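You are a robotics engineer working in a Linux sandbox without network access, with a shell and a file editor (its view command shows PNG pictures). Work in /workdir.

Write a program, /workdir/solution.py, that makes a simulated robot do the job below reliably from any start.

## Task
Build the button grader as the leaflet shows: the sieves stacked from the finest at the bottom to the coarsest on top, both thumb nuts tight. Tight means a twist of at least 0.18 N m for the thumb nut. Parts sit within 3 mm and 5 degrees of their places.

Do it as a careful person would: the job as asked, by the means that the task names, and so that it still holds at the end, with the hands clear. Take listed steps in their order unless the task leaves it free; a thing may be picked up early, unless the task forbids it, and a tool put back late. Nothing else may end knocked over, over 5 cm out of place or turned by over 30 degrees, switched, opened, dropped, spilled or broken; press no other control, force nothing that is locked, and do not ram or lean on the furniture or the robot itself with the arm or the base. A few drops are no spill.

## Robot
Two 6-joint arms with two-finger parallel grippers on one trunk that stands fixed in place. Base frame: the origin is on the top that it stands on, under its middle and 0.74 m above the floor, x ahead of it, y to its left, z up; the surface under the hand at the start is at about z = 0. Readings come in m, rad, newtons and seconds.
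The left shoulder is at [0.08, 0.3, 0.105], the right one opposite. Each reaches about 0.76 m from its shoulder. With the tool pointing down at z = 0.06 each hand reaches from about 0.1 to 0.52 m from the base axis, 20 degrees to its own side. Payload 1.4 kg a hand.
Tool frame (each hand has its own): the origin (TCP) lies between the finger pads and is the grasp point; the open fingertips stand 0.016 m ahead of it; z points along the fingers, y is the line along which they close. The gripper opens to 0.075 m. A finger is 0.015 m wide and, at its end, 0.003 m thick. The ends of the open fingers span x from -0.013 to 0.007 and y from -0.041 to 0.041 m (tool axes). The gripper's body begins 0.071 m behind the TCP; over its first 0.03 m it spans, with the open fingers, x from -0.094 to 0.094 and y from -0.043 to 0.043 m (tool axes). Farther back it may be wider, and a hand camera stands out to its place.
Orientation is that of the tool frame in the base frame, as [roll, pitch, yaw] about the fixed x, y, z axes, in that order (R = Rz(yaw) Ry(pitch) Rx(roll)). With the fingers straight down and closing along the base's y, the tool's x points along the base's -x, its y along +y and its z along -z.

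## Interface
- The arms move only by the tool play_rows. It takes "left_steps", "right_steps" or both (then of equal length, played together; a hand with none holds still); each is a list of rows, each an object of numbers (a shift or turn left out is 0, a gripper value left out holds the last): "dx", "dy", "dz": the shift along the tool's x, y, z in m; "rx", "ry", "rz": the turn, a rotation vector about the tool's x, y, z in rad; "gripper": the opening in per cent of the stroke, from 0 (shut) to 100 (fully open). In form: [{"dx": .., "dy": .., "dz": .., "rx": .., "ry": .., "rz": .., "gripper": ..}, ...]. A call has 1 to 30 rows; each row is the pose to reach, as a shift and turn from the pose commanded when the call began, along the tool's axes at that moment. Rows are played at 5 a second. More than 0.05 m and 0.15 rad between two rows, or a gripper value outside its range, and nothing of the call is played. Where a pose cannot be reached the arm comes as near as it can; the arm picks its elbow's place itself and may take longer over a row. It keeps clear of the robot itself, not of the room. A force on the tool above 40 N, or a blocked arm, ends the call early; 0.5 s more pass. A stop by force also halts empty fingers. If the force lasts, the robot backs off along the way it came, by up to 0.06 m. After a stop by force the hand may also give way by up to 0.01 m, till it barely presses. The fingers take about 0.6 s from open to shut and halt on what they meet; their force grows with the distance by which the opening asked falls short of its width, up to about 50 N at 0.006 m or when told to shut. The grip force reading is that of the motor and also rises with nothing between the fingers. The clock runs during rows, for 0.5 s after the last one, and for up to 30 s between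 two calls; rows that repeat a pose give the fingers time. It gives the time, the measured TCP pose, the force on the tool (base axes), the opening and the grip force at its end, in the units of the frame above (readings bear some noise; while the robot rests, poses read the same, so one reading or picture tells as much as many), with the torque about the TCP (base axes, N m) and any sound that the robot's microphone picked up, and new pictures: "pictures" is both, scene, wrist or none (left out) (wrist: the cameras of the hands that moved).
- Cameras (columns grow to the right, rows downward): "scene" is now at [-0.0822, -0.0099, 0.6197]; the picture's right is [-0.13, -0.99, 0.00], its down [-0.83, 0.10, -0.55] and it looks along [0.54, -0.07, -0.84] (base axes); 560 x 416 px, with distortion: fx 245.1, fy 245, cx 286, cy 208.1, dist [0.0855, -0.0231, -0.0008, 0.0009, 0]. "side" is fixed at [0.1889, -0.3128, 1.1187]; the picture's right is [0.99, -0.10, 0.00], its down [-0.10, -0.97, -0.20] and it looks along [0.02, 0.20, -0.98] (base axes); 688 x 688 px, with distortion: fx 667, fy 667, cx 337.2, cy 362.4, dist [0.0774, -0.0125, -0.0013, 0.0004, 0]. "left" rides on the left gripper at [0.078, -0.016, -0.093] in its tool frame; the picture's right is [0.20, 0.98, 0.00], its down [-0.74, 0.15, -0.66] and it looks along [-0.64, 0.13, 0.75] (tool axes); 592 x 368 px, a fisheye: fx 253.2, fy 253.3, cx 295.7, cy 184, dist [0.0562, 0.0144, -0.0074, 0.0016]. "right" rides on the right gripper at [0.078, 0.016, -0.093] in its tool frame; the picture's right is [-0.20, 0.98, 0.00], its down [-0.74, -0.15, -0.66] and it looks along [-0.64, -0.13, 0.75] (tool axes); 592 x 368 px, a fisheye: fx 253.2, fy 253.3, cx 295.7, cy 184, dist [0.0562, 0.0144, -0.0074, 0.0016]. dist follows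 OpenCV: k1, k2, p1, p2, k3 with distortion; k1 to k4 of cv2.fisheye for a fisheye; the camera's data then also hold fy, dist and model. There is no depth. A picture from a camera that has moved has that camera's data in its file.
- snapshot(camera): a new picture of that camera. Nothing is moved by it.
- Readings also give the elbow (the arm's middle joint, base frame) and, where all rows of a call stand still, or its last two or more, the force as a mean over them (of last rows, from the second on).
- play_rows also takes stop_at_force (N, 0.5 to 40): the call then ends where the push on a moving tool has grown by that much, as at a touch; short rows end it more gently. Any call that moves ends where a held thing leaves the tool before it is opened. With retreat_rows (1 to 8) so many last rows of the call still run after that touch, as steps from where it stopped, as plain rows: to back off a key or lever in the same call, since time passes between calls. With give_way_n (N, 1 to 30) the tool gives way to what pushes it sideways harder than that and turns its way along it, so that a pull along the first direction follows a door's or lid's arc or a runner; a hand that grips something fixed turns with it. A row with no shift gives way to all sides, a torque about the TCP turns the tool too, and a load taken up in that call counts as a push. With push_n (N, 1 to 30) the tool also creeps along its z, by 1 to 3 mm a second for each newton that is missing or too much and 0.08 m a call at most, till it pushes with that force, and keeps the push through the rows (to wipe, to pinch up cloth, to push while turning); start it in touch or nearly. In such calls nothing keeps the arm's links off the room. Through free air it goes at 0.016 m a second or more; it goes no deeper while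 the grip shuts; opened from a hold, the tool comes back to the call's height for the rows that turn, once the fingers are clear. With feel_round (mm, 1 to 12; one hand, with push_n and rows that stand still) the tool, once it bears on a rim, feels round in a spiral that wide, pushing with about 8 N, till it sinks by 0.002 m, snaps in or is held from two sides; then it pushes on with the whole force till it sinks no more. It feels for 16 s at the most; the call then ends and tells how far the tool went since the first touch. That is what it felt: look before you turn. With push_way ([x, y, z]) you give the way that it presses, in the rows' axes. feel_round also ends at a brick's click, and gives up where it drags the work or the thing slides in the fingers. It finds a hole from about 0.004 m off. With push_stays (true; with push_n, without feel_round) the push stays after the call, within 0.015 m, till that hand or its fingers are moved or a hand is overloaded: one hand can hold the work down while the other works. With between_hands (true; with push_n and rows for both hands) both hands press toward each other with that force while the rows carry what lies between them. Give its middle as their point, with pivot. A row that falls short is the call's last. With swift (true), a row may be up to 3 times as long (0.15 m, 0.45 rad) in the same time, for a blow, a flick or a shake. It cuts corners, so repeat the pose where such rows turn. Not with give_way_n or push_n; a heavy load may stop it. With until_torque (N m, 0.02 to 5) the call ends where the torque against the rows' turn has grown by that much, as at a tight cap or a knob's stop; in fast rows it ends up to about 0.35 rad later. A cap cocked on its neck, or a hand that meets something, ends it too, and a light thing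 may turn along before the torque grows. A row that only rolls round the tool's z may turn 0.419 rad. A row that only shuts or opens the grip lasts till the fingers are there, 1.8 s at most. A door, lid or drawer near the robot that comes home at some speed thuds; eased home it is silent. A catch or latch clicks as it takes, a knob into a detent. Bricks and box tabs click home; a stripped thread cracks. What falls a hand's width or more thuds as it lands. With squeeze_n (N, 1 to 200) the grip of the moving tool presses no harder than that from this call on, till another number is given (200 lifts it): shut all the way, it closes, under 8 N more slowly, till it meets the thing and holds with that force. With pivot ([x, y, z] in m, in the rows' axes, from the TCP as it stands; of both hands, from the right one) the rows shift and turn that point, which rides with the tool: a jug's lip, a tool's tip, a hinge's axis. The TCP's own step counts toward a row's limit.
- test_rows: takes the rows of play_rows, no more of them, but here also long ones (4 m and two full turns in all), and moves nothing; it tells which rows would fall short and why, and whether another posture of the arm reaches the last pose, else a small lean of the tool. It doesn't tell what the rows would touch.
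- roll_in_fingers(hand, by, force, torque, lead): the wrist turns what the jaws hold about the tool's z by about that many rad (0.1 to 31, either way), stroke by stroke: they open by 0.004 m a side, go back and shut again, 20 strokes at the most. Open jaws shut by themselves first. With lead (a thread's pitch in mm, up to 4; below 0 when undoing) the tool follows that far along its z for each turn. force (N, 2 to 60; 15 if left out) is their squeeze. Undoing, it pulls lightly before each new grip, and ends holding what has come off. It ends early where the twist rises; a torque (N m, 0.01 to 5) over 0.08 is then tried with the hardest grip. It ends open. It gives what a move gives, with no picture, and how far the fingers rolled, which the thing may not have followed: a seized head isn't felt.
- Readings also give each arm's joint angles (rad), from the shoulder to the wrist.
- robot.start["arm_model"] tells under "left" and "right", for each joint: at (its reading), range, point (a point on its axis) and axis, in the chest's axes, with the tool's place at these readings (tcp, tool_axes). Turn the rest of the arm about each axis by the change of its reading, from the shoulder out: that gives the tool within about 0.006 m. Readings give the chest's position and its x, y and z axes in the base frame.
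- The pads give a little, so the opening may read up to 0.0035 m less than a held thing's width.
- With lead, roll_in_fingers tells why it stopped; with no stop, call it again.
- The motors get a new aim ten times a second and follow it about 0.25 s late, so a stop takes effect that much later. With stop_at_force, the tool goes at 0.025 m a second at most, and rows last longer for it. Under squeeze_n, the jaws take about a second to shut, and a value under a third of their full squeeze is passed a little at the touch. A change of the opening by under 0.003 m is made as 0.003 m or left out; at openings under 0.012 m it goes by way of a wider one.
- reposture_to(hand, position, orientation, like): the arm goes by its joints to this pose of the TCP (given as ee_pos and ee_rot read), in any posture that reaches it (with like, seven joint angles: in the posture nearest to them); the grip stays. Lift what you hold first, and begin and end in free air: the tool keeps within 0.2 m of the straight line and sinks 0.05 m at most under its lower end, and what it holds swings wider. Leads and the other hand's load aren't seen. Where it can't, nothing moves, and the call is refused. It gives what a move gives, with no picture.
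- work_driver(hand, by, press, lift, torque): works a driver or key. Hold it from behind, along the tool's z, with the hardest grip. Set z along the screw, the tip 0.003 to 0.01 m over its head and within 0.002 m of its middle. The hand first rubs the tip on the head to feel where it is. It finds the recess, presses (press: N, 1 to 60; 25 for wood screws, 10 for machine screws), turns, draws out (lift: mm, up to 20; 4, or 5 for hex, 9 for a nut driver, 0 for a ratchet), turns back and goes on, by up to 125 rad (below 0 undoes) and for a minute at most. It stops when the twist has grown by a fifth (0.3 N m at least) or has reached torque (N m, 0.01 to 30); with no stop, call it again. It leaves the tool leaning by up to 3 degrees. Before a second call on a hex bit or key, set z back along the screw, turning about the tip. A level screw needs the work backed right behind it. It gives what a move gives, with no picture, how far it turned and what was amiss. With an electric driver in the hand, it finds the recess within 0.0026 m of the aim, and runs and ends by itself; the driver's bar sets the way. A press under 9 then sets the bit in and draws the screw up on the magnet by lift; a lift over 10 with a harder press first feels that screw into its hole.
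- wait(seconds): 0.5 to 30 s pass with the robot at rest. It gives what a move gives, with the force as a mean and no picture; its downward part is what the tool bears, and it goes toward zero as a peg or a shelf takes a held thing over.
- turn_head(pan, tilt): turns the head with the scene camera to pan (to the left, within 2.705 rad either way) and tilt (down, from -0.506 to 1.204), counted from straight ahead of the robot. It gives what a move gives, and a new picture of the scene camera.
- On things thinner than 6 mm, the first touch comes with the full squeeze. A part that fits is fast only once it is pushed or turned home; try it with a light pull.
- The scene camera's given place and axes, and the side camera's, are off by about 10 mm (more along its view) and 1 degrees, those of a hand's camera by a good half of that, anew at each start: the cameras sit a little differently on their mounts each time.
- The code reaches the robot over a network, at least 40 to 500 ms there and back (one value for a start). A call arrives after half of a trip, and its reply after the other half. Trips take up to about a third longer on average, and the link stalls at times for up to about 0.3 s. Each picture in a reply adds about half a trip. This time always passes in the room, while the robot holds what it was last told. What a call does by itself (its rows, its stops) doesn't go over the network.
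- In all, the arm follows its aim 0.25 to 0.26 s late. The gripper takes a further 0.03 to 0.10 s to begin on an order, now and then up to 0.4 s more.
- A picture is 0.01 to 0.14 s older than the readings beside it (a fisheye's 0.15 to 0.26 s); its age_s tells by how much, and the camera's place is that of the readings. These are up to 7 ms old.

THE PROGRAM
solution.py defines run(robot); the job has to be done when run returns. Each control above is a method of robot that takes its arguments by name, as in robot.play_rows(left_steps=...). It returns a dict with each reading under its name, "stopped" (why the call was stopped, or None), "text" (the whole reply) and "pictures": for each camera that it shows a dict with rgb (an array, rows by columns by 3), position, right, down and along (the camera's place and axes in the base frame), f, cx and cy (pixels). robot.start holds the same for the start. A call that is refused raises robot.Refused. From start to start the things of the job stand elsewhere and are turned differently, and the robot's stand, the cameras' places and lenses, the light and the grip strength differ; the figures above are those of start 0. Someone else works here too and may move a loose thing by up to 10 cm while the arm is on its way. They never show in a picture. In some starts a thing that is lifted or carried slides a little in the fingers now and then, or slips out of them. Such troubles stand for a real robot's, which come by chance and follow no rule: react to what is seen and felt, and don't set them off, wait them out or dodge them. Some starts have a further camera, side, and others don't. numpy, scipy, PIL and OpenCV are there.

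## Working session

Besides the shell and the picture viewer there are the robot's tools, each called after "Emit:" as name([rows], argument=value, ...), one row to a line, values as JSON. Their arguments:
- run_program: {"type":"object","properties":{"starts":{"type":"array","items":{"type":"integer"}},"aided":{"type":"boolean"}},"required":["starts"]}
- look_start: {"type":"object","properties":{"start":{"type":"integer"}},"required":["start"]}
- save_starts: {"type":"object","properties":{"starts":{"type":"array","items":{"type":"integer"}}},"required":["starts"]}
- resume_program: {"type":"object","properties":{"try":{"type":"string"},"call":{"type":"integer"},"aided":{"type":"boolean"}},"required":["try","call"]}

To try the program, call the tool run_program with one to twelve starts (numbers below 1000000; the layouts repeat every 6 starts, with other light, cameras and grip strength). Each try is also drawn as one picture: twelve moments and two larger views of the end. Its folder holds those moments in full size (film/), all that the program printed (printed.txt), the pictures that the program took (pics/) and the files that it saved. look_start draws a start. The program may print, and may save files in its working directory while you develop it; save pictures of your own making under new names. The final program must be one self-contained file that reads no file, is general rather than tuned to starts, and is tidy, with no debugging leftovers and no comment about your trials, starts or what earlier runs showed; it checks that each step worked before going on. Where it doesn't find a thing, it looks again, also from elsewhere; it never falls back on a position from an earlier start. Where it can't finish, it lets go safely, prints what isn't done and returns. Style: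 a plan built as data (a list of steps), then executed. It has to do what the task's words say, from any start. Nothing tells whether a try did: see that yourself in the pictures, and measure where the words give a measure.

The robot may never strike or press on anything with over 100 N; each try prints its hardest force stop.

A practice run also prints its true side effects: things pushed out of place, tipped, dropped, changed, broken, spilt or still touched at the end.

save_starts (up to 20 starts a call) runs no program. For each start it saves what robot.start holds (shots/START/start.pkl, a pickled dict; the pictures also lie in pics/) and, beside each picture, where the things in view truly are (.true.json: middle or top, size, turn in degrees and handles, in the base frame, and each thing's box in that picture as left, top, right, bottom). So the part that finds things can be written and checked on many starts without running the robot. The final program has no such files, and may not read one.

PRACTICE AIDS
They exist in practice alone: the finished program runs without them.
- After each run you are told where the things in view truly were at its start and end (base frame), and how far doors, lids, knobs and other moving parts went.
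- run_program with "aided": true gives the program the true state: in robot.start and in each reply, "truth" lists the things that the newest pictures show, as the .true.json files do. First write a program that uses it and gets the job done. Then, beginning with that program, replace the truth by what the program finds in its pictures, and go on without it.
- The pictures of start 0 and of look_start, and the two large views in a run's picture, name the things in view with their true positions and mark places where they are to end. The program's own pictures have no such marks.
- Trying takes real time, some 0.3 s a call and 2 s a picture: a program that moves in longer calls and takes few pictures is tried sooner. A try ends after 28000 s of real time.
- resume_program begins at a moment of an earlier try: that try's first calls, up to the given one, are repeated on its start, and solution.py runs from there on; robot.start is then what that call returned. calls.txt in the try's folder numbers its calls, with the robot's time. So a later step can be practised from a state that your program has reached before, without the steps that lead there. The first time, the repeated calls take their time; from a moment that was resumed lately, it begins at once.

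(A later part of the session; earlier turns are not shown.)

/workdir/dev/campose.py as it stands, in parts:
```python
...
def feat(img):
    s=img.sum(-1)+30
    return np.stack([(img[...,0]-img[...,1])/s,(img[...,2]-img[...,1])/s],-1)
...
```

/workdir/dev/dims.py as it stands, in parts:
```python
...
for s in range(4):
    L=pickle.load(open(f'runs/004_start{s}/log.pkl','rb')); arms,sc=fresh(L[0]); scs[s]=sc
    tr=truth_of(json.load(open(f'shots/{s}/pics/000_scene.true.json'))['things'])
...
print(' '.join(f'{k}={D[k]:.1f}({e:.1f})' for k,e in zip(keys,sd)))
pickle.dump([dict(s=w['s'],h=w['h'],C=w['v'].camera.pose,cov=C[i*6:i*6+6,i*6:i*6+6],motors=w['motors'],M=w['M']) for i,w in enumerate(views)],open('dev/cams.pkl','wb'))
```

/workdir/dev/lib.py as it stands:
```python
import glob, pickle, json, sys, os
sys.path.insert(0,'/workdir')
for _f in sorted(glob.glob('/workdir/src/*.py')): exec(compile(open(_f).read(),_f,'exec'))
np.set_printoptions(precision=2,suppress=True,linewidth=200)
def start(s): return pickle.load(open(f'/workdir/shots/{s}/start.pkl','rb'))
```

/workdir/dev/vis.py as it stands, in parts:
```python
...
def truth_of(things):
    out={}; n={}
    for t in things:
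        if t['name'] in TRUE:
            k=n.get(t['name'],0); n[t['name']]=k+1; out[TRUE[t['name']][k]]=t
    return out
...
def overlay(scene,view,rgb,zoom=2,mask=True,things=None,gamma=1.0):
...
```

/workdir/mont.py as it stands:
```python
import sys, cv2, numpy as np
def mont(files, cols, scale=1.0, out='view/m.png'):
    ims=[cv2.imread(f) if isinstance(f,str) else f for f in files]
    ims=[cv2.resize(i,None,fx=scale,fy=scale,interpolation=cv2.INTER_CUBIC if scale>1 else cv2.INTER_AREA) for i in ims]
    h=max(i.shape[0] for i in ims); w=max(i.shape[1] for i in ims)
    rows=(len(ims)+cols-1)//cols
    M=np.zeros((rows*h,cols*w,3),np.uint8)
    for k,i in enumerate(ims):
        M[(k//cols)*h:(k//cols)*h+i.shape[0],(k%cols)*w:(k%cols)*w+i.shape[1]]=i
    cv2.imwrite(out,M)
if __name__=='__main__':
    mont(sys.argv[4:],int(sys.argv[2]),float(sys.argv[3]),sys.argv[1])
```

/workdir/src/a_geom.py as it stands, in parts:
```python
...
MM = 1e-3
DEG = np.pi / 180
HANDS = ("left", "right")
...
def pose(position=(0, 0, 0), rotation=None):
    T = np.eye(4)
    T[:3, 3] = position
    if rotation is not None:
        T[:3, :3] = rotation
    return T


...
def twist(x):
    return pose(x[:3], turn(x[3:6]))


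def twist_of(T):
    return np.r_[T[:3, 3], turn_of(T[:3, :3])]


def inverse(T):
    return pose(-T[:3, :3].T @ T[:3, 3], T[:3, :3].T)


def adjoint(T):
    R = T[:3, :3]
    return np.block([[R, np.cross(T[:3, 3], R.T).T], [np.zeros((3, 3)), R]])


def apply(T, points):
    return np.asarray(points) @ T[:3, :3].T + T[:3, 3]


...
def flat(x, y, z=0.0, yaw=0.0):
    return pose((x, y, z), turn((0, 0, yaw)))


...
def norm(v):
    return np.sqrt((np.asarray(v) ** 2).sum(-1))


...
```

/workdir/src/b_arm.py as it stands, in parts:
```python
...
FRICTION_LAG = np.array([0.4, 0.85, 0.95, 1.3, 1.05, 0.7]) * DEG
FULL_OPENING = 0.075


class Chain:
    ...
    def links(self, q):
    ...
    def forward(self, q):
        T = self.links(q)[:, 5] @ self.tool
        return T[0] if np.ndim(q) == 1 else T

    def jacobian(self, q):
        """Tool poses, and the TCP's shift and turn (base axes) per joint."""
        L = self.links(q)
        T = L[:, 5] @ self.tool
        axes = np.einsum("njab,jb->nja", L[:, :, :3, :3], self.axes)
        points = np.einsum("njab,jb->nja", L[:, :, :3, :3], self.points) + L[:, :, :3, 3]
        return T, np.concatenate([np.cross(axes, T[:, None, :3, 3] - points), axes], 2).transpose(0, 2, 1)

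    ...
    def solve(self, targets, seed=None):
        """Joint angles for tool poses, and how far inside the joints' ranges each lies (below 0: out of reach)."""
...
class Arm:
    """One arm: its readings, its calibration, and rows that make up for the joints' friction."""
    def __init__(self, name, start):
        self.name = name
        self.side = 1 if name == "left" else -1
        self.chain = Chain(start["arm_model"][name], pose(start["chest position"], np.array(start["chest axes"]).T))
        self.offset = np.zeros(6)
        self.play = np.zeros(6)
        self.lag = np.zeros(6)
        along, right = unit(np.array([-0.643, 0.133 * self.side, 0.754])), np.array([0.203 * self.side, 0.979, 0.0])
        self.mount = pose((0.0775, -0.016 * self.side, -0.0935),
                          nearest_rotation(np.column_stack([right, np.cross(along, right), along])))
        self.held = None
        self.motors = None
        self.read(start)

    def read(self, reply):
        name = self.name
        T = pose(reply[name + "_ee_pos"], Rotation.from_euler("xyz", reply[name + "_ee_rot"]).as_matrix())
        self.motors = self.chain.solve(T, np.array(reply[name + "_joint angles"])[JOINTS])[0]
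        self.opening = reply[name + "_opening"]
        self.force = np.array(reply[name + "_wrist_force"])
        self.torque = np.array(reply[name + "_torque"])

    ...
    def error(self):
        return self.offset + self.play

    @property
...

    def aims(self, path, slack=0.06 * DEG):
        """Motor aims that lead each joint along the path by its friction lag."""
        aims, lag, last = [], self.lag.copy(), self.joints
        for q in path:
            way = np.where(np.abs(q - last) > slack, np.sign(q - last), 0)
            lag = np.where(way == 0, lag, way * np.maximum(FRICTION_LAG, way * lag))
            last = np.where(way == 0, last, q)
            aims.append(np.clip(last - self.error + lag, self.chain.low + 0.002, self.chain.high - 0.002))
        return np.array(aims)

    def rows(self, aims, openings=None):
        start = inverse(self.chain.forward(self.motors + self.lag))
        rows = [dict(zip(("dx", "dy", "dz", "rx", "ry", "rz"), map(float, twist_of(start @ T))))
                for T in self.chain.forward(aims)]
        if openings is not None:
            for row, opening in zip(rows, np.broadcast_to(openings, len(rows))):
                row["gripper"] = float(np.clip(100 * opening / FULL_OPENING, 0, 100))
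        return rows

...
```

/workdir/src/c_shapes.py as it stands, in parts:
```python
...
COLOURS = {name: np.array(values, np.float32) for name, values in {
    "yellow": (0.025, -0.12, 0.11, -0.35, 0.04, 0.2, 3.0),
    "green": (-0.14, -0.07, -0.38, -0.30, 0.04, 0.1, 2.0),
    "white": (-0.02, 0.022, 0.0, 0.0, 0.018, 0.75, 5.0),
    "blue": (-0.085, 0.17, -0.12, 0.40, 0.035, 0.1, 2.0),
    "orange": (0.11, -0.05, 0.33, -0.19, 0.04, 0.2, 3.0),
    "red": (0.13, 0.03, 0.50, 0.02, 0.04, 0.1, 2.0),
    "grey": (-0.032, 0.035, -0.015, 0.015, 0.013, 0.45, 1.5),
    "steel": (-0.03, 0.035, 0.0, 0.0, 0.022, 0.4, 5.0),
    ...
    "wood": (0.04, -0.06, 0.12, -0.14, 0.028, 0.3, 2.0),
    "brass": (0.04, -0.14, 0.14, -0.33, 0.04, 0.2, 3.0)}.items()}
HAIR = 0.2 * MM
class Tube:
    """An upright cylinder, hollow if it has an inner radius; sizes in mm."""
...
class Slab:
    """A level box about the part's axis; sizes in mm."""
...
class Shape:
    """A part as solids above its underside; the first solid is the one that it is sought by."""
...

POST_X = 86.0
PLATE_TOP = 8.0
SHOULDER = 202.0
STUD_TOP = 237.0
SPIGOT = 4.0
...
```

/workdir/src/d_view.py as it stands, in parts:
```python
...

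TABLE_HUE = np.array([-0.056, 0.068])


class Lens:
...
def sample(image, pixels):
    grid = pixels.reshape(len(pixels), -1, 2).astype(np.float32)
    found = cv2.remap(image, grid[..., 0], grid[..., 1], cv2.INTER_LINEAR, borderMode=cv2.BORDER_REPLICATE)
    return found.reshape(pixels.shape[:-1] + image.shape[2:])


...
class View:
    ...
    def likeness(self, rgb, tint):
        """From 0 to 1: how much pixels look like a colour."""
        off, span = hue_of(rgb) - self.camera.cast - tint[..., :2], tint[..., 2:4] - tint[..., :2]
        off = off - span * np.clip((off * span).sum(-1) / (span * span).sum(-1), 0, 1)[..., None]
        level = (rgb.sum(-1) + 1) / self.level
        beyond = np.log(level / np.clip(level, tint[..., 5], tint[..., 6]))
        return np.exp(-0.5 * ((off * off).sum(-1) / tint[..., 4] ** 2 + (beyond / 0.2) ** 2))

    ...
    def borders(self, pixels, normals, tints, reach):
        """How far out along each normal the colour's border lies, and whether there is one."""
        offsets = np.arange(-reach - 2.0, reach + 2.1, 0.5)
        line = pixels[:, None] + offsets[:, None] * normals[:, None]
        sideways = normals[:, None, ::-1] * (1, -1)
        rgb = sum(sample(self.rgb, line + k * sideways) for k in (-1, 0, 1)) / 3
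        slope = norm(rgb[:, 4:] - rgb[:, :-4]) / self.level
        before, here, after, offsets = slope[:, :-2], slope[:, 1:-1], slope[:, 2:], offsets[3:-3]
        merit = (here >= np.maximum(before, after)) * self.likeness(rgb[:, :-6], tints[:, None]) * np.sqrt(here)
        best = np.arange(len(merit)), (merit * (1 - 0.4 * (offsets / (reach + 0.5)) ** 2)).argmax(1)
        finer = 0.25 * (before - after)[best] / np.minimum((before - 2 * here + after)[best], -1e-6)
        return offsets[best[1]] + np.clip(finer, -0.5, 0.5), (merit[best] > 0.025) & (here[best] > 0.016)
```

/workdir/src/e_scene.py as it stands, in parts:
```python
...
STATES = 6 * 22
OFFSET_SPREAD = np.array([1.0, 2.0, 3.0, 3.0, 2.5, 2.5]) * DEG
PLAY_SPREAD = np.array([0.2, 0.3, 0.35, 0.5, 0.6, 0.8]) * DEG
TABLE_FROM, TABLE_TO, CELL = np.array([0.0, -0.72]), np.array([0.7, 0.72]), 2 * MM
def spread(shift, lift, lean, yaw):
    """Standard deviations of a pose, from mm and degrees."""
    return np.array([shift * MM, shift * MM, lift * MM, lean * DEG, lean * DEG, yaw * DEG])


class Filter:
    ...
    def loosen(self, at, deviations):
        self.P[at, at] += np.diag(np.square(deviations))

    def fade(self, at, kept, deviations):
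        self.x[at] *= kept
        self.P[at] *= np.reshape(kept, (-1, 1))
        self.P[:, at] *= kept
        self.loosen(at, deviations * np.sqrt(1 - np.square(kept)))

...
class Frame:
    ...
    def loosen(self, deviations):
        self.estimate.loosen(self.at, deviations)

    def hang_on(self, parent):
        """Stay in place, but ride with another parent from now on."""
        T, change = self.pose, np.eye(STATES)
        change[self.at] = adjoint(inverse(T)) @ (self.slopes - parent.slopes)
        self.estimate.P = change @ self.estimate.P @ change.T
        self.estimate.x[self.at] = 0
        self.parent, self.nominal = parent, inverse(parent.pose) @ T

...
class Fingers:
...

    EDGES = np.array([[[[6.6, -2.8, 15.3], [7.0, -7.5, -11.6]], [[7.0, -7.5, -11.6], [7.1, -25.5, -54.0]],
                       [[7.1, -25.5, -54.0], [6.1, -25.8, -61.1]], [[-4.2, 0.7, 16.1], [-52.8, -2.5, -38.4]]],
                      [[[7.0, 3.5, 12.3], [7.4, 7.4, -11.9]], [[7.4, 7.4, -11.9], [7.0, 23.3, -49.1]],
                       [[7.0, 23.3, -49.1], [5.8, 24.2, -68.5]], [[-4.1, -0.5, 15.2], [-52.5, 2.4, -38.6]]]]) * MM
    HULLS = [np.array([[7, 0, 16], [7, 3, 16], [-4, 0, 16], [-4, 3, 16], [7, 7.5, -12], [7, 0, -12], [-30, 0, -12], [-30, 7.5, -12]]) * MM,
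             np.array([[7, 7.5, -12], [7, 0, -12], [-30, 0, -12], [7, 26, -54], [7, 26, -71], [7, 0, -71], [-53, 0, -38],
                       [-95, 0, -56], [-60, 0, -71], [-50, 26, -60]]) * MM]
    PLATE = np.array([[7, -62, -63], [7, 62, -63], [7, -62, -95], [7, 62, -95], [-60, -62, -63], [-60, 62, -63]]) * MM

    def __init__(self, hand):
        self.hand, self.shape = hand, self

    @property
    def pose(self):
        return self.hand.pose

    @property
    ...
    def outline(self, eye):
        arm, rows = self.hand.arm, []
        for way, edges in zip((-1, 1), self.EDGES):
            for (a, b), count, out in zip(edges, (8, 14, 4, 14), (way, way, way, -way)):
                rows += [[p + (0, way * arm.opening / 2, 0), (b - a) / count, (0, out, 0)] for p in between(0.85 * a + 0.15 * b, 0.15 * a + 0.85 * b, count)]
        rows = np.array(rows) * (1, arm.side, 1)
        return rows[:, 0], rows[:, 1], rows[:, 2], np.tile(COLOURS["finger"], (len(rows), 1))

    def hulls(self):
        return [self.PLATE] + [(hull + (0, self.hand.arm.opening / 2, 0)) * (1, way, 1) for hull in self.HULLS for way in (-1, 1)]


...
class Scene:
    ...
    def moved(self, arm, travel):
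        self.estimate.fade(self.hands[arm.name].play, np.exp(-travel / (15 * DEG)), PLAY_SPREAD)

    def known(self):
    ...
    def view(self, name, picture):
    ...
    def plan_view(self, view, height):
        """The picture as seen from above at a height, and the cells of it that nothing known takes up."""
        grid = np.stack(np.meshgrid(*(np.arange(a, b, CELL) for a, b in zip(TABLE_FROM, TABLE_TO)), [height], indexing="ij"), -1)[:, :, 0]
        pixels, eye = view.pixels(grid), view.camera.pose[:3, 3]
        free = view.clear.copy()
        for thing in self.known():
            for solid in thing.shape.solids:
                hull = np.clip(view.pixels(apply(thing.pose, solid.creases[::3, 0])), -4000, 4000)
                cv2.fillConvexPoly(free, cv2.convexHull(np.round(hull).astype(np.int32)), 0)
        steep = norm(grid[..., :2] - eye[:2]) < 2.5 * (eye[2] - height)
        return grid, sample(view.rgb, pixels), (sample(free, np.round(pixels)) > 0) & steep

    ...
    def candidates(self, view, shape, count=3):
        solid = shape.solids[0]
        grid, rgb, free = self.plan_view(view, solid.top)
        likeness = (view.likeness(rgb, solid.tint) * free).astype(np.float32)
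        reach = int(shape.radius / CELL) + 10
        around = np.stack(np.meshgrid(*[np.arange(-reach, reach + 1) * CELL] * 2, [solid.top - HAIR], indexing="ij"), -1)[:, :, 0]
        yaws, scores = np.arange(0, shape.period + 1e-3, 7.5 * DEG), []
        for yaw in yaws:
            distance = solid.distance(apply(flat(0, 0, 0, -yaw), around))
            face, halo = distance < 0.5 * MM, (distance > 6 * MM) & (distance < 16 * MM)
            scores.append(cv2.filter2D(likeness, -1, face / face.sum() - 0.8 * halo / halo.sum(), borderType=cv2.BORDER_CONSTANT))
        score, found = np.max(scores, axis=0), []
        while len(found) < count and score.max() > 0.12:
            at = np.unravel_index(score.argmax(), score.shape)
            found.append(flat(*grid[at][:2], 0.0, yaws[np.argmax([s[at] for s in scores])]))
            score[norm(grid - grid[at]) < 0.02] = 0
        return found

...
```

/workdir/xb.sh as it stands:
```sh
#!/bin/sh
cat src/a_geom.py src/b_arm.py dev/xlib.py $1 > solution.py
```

```bash
cd /workdir && cat > dev/gauge.py <<'EOF'
from vis import *
from scipy.optimize import least_squares
V=pickle.load(open('dev/cams.pkl','rb')); V=[v for v in V if np.sqrt(np.diag(v['cov']))[:3].max()<0.0012]; print(len(V))
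A={(s,h):Arm(h,start(s)) for s in range(4) for h in HANDS}; K=list(A)
def grav(a,q):
    L=a.chain.links(q)[0]; P=np.einsum('jab,jb->ja',L[:,:3,:3],a.chain.points)+L[:,:3,3]; Ax=np.einsum('jab,jb->ja',L[:,:3,:3],a.chain.axes); T=a.chain.forward(q)
    ms=[(1,1.47,(P[1]+P[2])/2),(2,0.98,(P[2]+P[3])/2),(3,0.47,P[4]),(4,0.4,P[5]),(5,0.55,apply(T,[-0.03,0,-0.09]))]
    return np.array([sum(m*np.cross(c-P[j],[0,0,-9.81])@Ax[j] for l,m,c in ms if l>=j) for j in range(6)])
for v in V:
    a=A[v['s'],v['h']]; v['g']=grav(a,v['motors']); T,J=(x[0] for x in a.chain.jacobian(v['motors']))
    v['J']=adjoint(inverse(v['C']))@adjoint(pose(T[:3,3]))@J
print('grav',np.mean([v['g'] for v in V],0),np.std([v['g'] for v in V],0))
def model(v,x,mode):
    k=K.index((v['s'],v['h'])); a=A[K[k]]; G=x[48:54]*[1,a.side,1,a.side,1,a.side]
    q=v['motors']+x[k*6:k*6+6]
    if mode>0: q=q+x[54:60]*v['g']
    if mode>1: q=q+x[60+k*6:66+k*6]*v['g']
    return twist_of(inverse(v['C'])@a.chain.forward(q)@twist(G)@v['M'])
for mode in (0,1,2):
    sig=np.array([.2,.2,.25,.3,.3,.3])*DEG
    for v in V: v['W']=np.linalg.inv(np.linalg.cholesky(2*v['cov']+v['J']@np.diag(sig**2)@v['J'].T))
    f=lambda x:np.concatenate([v['W']@model(v,x,mode) for v in V]+[x[:48]/0.06,x[48:51]/0.01,x[51:54]/0.01,x[54:60]/0.03,x[60:]/(0.005)])
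    r=least_squares(f,np.zeros(108 if mode>1 else 60),loss='soft_l1',x_scale=0.001,max_nfev=6); x=r.x
    E=np.array([model(v,x,mode) for v in V]); PL=np.array([-np.diag(sig**2)@v['J'].T@v['W'].T@v['W']@e for v,e in zip(V,E)])
    print(mode,'cost',round(r.cost),'G',x[48:51]*1000,x[51:54]/DEG,'sag',x[54:60]/DEG,'res',np.std(E,0)*[1e3,1e3,1e3,57,57,57],'play',PL.std(0)/DEG)
    if mode==1: print(x[:48].reshape(8,6)/DEG)
    if mode==2: print(x[60:].reshape(8,6)/DEG)
EOF
time python3 dev/gauge.py
```

```text
206
grav [ 0.    5.03  4.89  0.23 -0.    0.  ] [0.   1.58 0.22 0.29 0.06 0.01]
0 cost 3085 G [-0.76  0.71 -0.29] [-0.14  0.1   0.01] sag [0. 0. 0. 0. 0. 0.] res [3.68 3.53 1.39 1.49 1.46 1.84] play [0.67 0.8  0.65 0.99 1.13 1.49]
1 cost 3077 G [-1.    0.68 -0.99] [-0.16  0.02  0.04] sag [ 0.    0.03  0.03  0.08  0.01 -0.  ] res [3.69 3.51 1.37 1.49 1.46 1.83] play [0.67 0.8  0.65 0.99 1.13 1.49]
[[-0.27  0.11 -0.02  0.02 -0.14  0.59]
 [-0.15 -0.31  0.12 -0.13 -0.01  0.45]
 [-0.14 -0.17  0.09 -0.17 -0.01  0.37]
 [ 0.3   0.27 -0.21  0.26  0.25  0.16]
 [ 0.27 -0.1   0.11 -0.07  0.17 -0.55]
 [ 0.26  0.32 -0.18  0.15  0.06 -0.54]
 [-0.29 -0.27  0.29 -0.26 -0.19 -0.26]
 [ 0.23  0.2  -0.21  0.23  0.19 -0.25]]
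2 cost 2812 G [-1.09  0.77 -0.96] [-0.17  0.03  0.06] sag [-0.    0.01  0.03  0.08  0.01 -0.  ] res [3.74 2.83 3.4  1.63 1.51 1.87] play [0.67 0.52 0.46 1.24 1.1  1.54]
[[ 0.    0.04 -0.01  0.02  0.    0.  ]
 [ 0.   -0.15  0.12 -0.01  0.    0.  ]
 [ 0.   -0.09  0.08 -0.02  0.   -0.  ]
 [ 0.    0.24 -0.31  0.04  0.   -0.  ]
 [ 0.   -0.05  0.08 -0.01  0.   -0.  ]
 [ 0.    0.26 -0.23  0.03  0.   -0.  ]
 [-0.   -0.36  0.45 -0.03  0.    0.  ]
 [ 0.    0.13 -0.13  0.05  0.   -0.  ]]
real	0m42.206s
user	0m43.585s
sys	0m0.068s
```

```bash
cd /workdir && python3 - <<'EOF'
s=open('dev/gauge.py').read()
s=s.replace("r=least_squares(f,np.zeros(108 if mode>1 else 60),loss='soft_l1',x_scale=0.001,max_nfev=6); x=r.x","r=least_squares(f,np.zeros(108 if mode>1 else 60),method='lm',max_nfev=330); x=r.x")
open('dev/gauge.py','w').write(s)
EOF
time python3 dev/gauge.py
```

```text
206
grav [ 0.    5.03  4.89  0.23 -0.    0.  ] [0.   1.58 0.22 0.29 0.06 0.01]
0 cost 986 G [-1.47  0.42 -0.33] [-0.02 -0.05  0.09] sag [0. 0. 0. 0. 0. 0.] res [1.43 1.99 1.49 0.32 0.33 0.32] play [0.24 0.2  0.3  0.32 0.28 0.29]
1 cost 964 G [-1.29  0.45  0.3 ] [-0.02 -0.    0.09] sag [ 0.    0.02  0.33  0.24  1.48 -0.96] res [1.42 1.96 1.43 0.31 0.31 0.32] play [0.24 0.2  0.3  0.32 0.27 0.29]
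[[-0.57  0.08 -1.71  0.4  -0.38  2.05]
 [-0.12 -1.03 -0.99 -0.49  0.27  1.68]
 [-0.13 -0.84 -1.03 -0.55  0.14  1.47]
 [ 1.68  2.28 -3.78  2.64  2.59  0.28]
 [ 0.81 -0.45 -1.16 -0.08  0.48 -3.73]
 [ 0.93  1.56 -2.97  1.58  0.82 -2.97]
 [-1.6  -3.28  1.33 -3.3  -2.55 -1.33]
 [ 0.91  1.   -2.66  1.4   1.28 -0.77]]
2 cost 852 G [-1.29  0.43  0.25] [-0.02 -0.    0.09] sag [ 0.    0.03  0.33  0.27  1.49 -0.98] res [1.44 1.61 1.19 0.34 0.32 0.32] play [0.24 0.16 0.24 0.25 0.27 0.29]
[[ 0.   -0.08 -0.18  0.24 -0.18  0.  ]
 [ 0.    0.02 -0.41  0.47 -0.02 -0.  ]
 [ 0.    0.04 -0.17  0.27 -0.02  0.  ]
 [ 0.   -0.13  0.64 -0.71 -0.   -0.02]
 [ 0.    0.01 -0.04 -0.03  0.08 -0.  ]
 [ 0.   -0.04  0.68 -0.66  0.05 -0.02]
 [ 0.    0.23 -0.81  0.68  0.07  0.01]
 [ 0.   -0.04  0.3  -0.24  0.07 -0.01]]
real	0m36.645s
user	0m36.798s
sys	0m0.048s
```

```bash
cd /workdir && cat > dev/gauge2.py <<'EOF'
exec(open('dev/gauge.py').read().split('def model')[0])
allm={}
for s in range(4):
    L=pickle.load(open(f'runs/004_start{s}/log.pkl','rb'))
    for h in HANDS:
        a=Arm(h,L[0]); ms=[]
        for d in L: a.read(d); ms.append(a.motors)
        allm[s,h]=np.array(ms)
V=[v for v in V if norm(allm[v['s'],v['h']]-v['motors']).min()<1e-6]
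for v in V:
    ms=allm[v['s'],v['h']]; i=norm(ms-v['motors']).argmin(); d=np.zeros(6)
    for k in range(1,i+1): d=np.clip(d+(ms[k]-ms[k-1])/(0.5*DEG),-1,1)
    v['d']=d
x0=np.zeros((8,6))
def lin(feat,prior,sig):
    rows=[];b=[]
    for v in V:
        k=K.index((v['s'],v['h'])); a=A[K[k]]; G=np.array([-1.4e-3,0.4e-3*a.side,0,0,0,0])
        e=twist_of(inverse(v['C'])@a.chain.forward(v['motors']+x0[k])@twist(G)@v['M'])
        S=2*v['cov']+v['J']@np.diag(sig**2)@v['J'].T+np.diag(spread(.3,.3,.03,.03)**2); W=np.linalg.inv(np.linalg.cholesky(S))
        F=np.zeros((6,48)); F[:,k*6:k*6+6]=np.eye(6)
        M=np.zeros((6,48)); M[:,k*6:k*6+6]=np.eye(6)
        rows.append(W@np.c_[v['J']@F,M,v['J']@feat(v,k)]); b.append(-W@e); v['ld']=np.linalg.slogdet(S)[1]
    R=np.vstack(rows); b=np.concatenate(b); p=np.r_[np.full(48,0.05),np.tile(spread(.7,.7,.15,.15),8),np.full(R.shape[1]-96,prior)]
    H=R.T@R+np.diag(1/p**2); x=np.linalg.solve(H,R.T@b)
    chi=((R@x-b)**2).sum()+((x/p)**2).sum()
    return x,chi,0.5*(chi+sum(v['ld'] for v in V)+np.linalg.slogdet(H)[1]+2*np.log(p).sum())
none=lambda v,k:np.zeros((6,1))
for _ in range(3): x0+=lin(none,1,np.full(6,.3*DEG))[0][:48].reshape(8,6)
def per(fs):
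    def f(v,k):
        B=np.hstack([np.diag(g(v)) for g in fs]); F=np.zeros((6,8*B.shape[1])); F[:,k*B.shape[1]:(k+1)*B.shape[1]]=B; return F
    return f
tests={'none':(none,1),'dir':(lambda v,k:np.diag(v['d']),0.01),'dir/arm':(per([lambda v:v['d']]),0.3*DEG),'gsign':(lambda v,k:np.diag(np.tanh(v['g']/0.05)),0.01),
 'gain':(per([lambda v:v['motors']]),0.01),'sin1':(per([lambda v:np.sin(v['motors']),lambda v:np.cos(v['motors'])]),0.01),'sin2':(per([lambda v:np.sin(2*v['motors']),lambda v:np.cos(2*v['motors'])]),0.005),'sin4':(per([lambda v:np.sin(4*v['motors']),lambda v:np.cos(4*v['motors'])]),0.005),'grav':(per([lambda v:v['g']]),0.004)}
for n,(f,p) in tests.items():
    o=[lin(f,p,np.full(6,s*DEG)) for s in (0.05,0.1,0.15,0.2,0.3,0.4)]; i=np.argmin([x[2] for x in o])
    print(n,[round(x[2]) for x in o],'chi',round(o[i][1]),o[i][0][96:108]/DEG)
EOF
time python3 dev/gauge2.py
```

```text
206
grav [ 0.    5.03  4.89  0.23 -0.    0.  ] [0.   1.58 0.22 0.29 0.06 0.01]
none [-2443, -4952, -5723, -6007, -6134, -6081] chi 1333 [0.]
dir [-4258, -5634, -6060, -6203, -6219, -6124] chi 1128 [-0.17 -0.01  0.   -0.13 -0.3  -0.22]
dir/arm [-4389, -5656, -6047, -6177, -6186, -6092] chi 1097 [-0.13 -0.01  0.   -0.08 -0.11 -0.15 -0.12 -0.01  0.   -0.11 -0.38 -0.27]
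gsign [-2569, -5008, -5751, -6023, -6139, -6082] chi 1311 [ 0.   -0.   -0.    0.11  0.17 -0.27]
gain [-3914, -5598, -6063, -6204, -6210, -6112] chi 1116 [-0.66  0.1   0.16 -0.38 -0.24 -0.18  0.46  0.33 -0.05 -0.96 -0.31 -0.27]
sin1 [-4013, -5645, -6089, -6219, -6216, -6115] chi 1786 [-0.76  0.1  -0.08 -0.15 -0.08 -0.19 -0.15 -0.01 -0.17  0.46  0.37 -0.3 ]
sin2 [-3912, -5606, -6068, -6207, -6210, -6112] chi 1107 [-0.33  0.06 -0.07  0.16  0.12 -0.07 -0.1  -0.01  0.03  0.12  0.03 -0.15]
sin4 [-3643, -5471, -5990, -6155, -6183, -6094] chi 1102 [-0.23  0.05  0.02 -0.07 -0.1   0.08 -0.13 -0.   -0.04 -0.17 -0.05 -0.08]
grav [-3423, -5388, -5951, -6135, -6179, -6096] chi 1208 [ 0.    0.02  0.08  0.27  0.04 -0.    0.    0.05 -0.11  0.52  0.06 -0.  ]
real	0m2.823s
user	0m4.997s
sys	0m0.128s
```

```bash
cd /workdir
python3 - <<'EOF'
import re
s=open('src/c_shapes.py').read()
a=s.index('POST_X = 86.0')
s=s[:a]+'''POST_X, PLATE_TOP, SHOULDER, STUD_TOP, SPIGOT = 86.0, 8.0, 202.0, 237.0, 6.0
SIEVE_COLOURS = ("yellow", "green", "white", "blue", "orange", "red")

BASE = Shape(Slab("moss", 213, 128, 0, PLATE_TOP), Tube("moss", 54.5, PLATE_TOP, 12, inner=51.5),
             *(Tube("steel", 7.1, PLATE_TOP, SHOULDER, x=x) for x in (-POST_X, POST_X)),
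             *(Tube("steel", 3.6, SHOULDER, STUD_TOP - 0.5, x=x) for x in (-POST_X, POST_X)), period=np.pi)
PAN = Shape(Tube("grey", 49.9, 0.8, 25.5, inner=47), Tube("grey", 47, 0, 3), Tube("grey", 10, 0, 3))
LID = Shape(Tube("grey", 49.7, SPIGOT, 9.1), Tube("grey", 45.6, 0, SPIGOT), Tube("black", 12, 9, 27.2))
BAR = Shape(Slab("wood", 207.8, 27.6, 0, 14), period=np.pi)
WASHER = Shape(Tube("black", 11.5, 0.3, 9.3))
NUT = Shape(Tube("brass", 14.4, 16, 17.3), Tube("brass", 15.7, 0, 16))
SIEVES = {tint: Shape(Tube(tint, 49.8, 5.6, 29.5, inner=47), Tube(tint, 45.6, 0, 8.5, inner=42.8)) for tint in SIEVE_COLOURS}


'''
s=s.replace('''    "wood":''','''    "table": (-0.045, 0.055, -0.065, 0.08, 0.02, 0.35, 1.8),
    "wood":''')
s=s.replace('"yellow": (0.025, -0.12, 0.11, -0.35, 0.04, 0.2, 3.0)','"yellow": (0.025, -0.12, 0.09, -0.32, 0.04, 0.2, 3.0)').replace('"brass": (0.04, -0.14, 0.14, -0.33, 0.04, 0.2, 3.0)','"brass": (0.025, -0.11, 0.10, -0.30, 0.04, 0.15, 3.0)')
s=s.replace('"green": (-0.14, -0.07, -0.38, -0.30,','"green": (-0.13, -0.055, -0.30, -0.22,').replace('"orange": (0.11, -0.05, 0.33, -0.19,','"orange": (0.11, -0.04, 0.30, -0.17,').replace('"blue": (-0.085, 0.17,','"blue": (-0.08, 0.16,').replace('"white": (-0.02, 0.022, 0.0, 0.0, 0.018, 0.75, 5.0)','"white": (-0.02, 0.022, 0.0, 0.0, 0.018, 0.65, 5.0)').replace('"grey": (-0.032, 0.035, -0.015, 0.015, 0.013, 0.45, 1.5)','"grey": (-0.035, 0.038, -0.015, 0.015, 0.013, 0.4, 1.5)')
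open('src/c_shapes.py','w').write(s)

s=open('src/d_view.py').read()
s=s.replace("return offsets[best[1]] + np.clip(finer, -0.5, 0.5),","return offsets[best[1]] + np.clip(finer, -0.5, 0.5) + BLUR_BIAS * (tints[:, 6] > 0.7),")
s=s.replace("TABLE_HUE = np.array([-0.056, 0.068])\n","TABLE_HUE = np.array([-0.056, 0.068])\nBLUR_BIAS = 0.25\n")
s=s.replace(" + BLUR_BIAS * (tints[:, 6] > 0.7),"," + BLUR_BIAS * (tints[:, 6] != COLOURS['finger'][6]),".replace("'",'"'))
open('src/d_view.py','w').write(s)

s=open('src/e_scene.py').read()
s=s.replace("PLAY_SPREAD = np.array([0.2, 0.3, 0.35, 0.5, 0.6, 0.8]) * DEG","PLAY_SPREAD = np.array([0.22, 0.25, 0.35, 0.4, 0.35, 0.4]) * DEG")
s=s.replace('''        self.estimate.fade(self.hands[arm.name].play, np.exp(-travel / (15 * DEG)), PLAY_SPREAD)
''','''        play = self.hands[arm.name].play
        self.estimate.fade(play, np.exp(-travel / (20 * DEG)), PLAY_SPREAD)
        self.estimate.loosen(play, 0.5 * np.minimum(travel, BACKLASH + 0.05 * DEG))
''')
s=s.replace('''    def hang_on(self, parent):
        """Stay in place, but ride with another parent from now on."""
        T, change = self.pose, np.eye(STATES)''','''    def hang_on(self, parent, yaw=0.0):
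        """Stay in place, with axes turned by yaw, but ride with another parent from now on."""
        T, change = self.pose @ flat(0, 0, 0, yaw), np.eye(STATES)''')
s=s.replace("rows = np.array(rows) * (1, arm.side, 1)\n        return rows[:, 0],","rows = np.array(rows) * (1, arm.side, 1)\n        return rows[:, 0] + self.ORIGIN,")
s=s.replace("[(hull + (0, self.hand.arm.opening / 2, 0))","[(hull + self.ORIGIN + (0, self.hand.arm.opening / 2, 0))")
s=s.replace("    PLATE = np.array([[7, -62, -63], [7, 62, -63], [7, -62, -95], [7, 62, -95], [-60, -62, -63], [-60, 62, -63]]) * MM\n","    PLATE = np.array([[7, -62, -65], [7, 62, -65], [7, -62, -95], [7, 62, -95], [-60, -62, -65], [-60, 62, -65]]) * MM\n    ORIGIN = np.array([-1.4, 0, 0]) * MM\n")
s=s.replace('''        steep = norm(grid[..., :2] - eye[:2]) < 2.5 * (eye[2] - height)
        return grid, sample(view.rgb, pixels), (sample(free, np.round(pixels)) > 0) & steep''','''        usable = (norm(grid[..., :2] - eye[:2]) < 2.5 * (eye[2] - height)) & (norm(grid[..., :2]) > 0.08)
        for hand in self.hands.values():
            usable &= (np.abs(grid[..., :2] - hand.arm.chain.foot) > (0.05, 0.115)).any(-1)
        return grid, sample(view.rgb, pixels), (sample(free, np.round(pixels)) > 0) & usable''')
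s=s.replace('''        score, found = np.max(scores, axis=0), []
''','''        border = (distance > 4 * MM) & (norm(around[..., :2]) > shape.solids[0].face[:, 0].max() * (not shape.period))
        table, seen = (cv2.filter2D(layer.astype(np.float32), -1, border / border.sum(), borderType=cv2.BORDER_CONSTANT)
                       for layer in (view.likeness(rgb, COLOURS["table"]) * free, free))
        score, found = np.max(scores, axis=0) * (table > 0.35 * seen + 0.08), []
''')
open('src/e_scene.py','w').write(s)

s=open('src/b_arm.py').read()
s=s.replace("FULL_OPENING = 0.075\n","BACKLASH = np.array([0.17, 0.0, 0.0, 0.13, 0.28, 0.2]) * DEG\nFULL_OPENING = 0.075\n")
s=s.replace("        self.lag = np.zeros(6)\n        along","        self.slack = np.zeros(6)\n        self.lag = np.zeros(6)\n        along")
s=s.replace("return self.offset + self.play\n","return self.offset + self.play + self.slack\n")
a=s.index("    def aims("); b=s.index("    def rows(")
s=s[:a]+'''    def aims(self, path):
        """Motor aims that lead each joint along the path by its backlash and its friction lag."""
        aims, lag, slack, last = [], self.lag, self.slack, self.joints
        for q in path:
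            way = np.where(np.abs(q - last) > 0.06 * DEG, np.sign(q - last), 0)
            lag = np.where(way == 0, lag, way * np.maximum(FRICTION_LAG, way * lag))
            slack = np.where(way == 0, slack, -way * BACKLASH)
            last = np.where(way == 0, last, q)
            aims.append(np.clip(last - self.offset - self.play - slack + lag, self.chain.low + 0.002, self.chain.high - 0.002))
        return np.array(aims)

    def account(self, before, aims):
        """Follow the joints through a played call; gives how far each has travelled."""
        motors, travel = before, np.zeros(6)
        for aim in list(aims) + [None]:
            step = (self.motors if aim is None else np.clip(motors, aim - FRICTION_LAG, aim + FRICTION_LAG)) - motors
            if aim is None:
                step = np.where(travel > 3 * DEG, 0, step)
                self.slack = np.where(travel > 3 * DEG, self.slack, np.clip(first - self.motors + before, -BACKLASH, BACKLASH))
            elif not travel.any():
                first = self.slack
            motors, travel = motors + step, travel + np.abs(step)
        return travel

'''+s[b:]
open('src/b_arm.py','w').write(s)
EOF
grep -n "class Body" src/b_arm.py
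```

```text
166:class Body:
```

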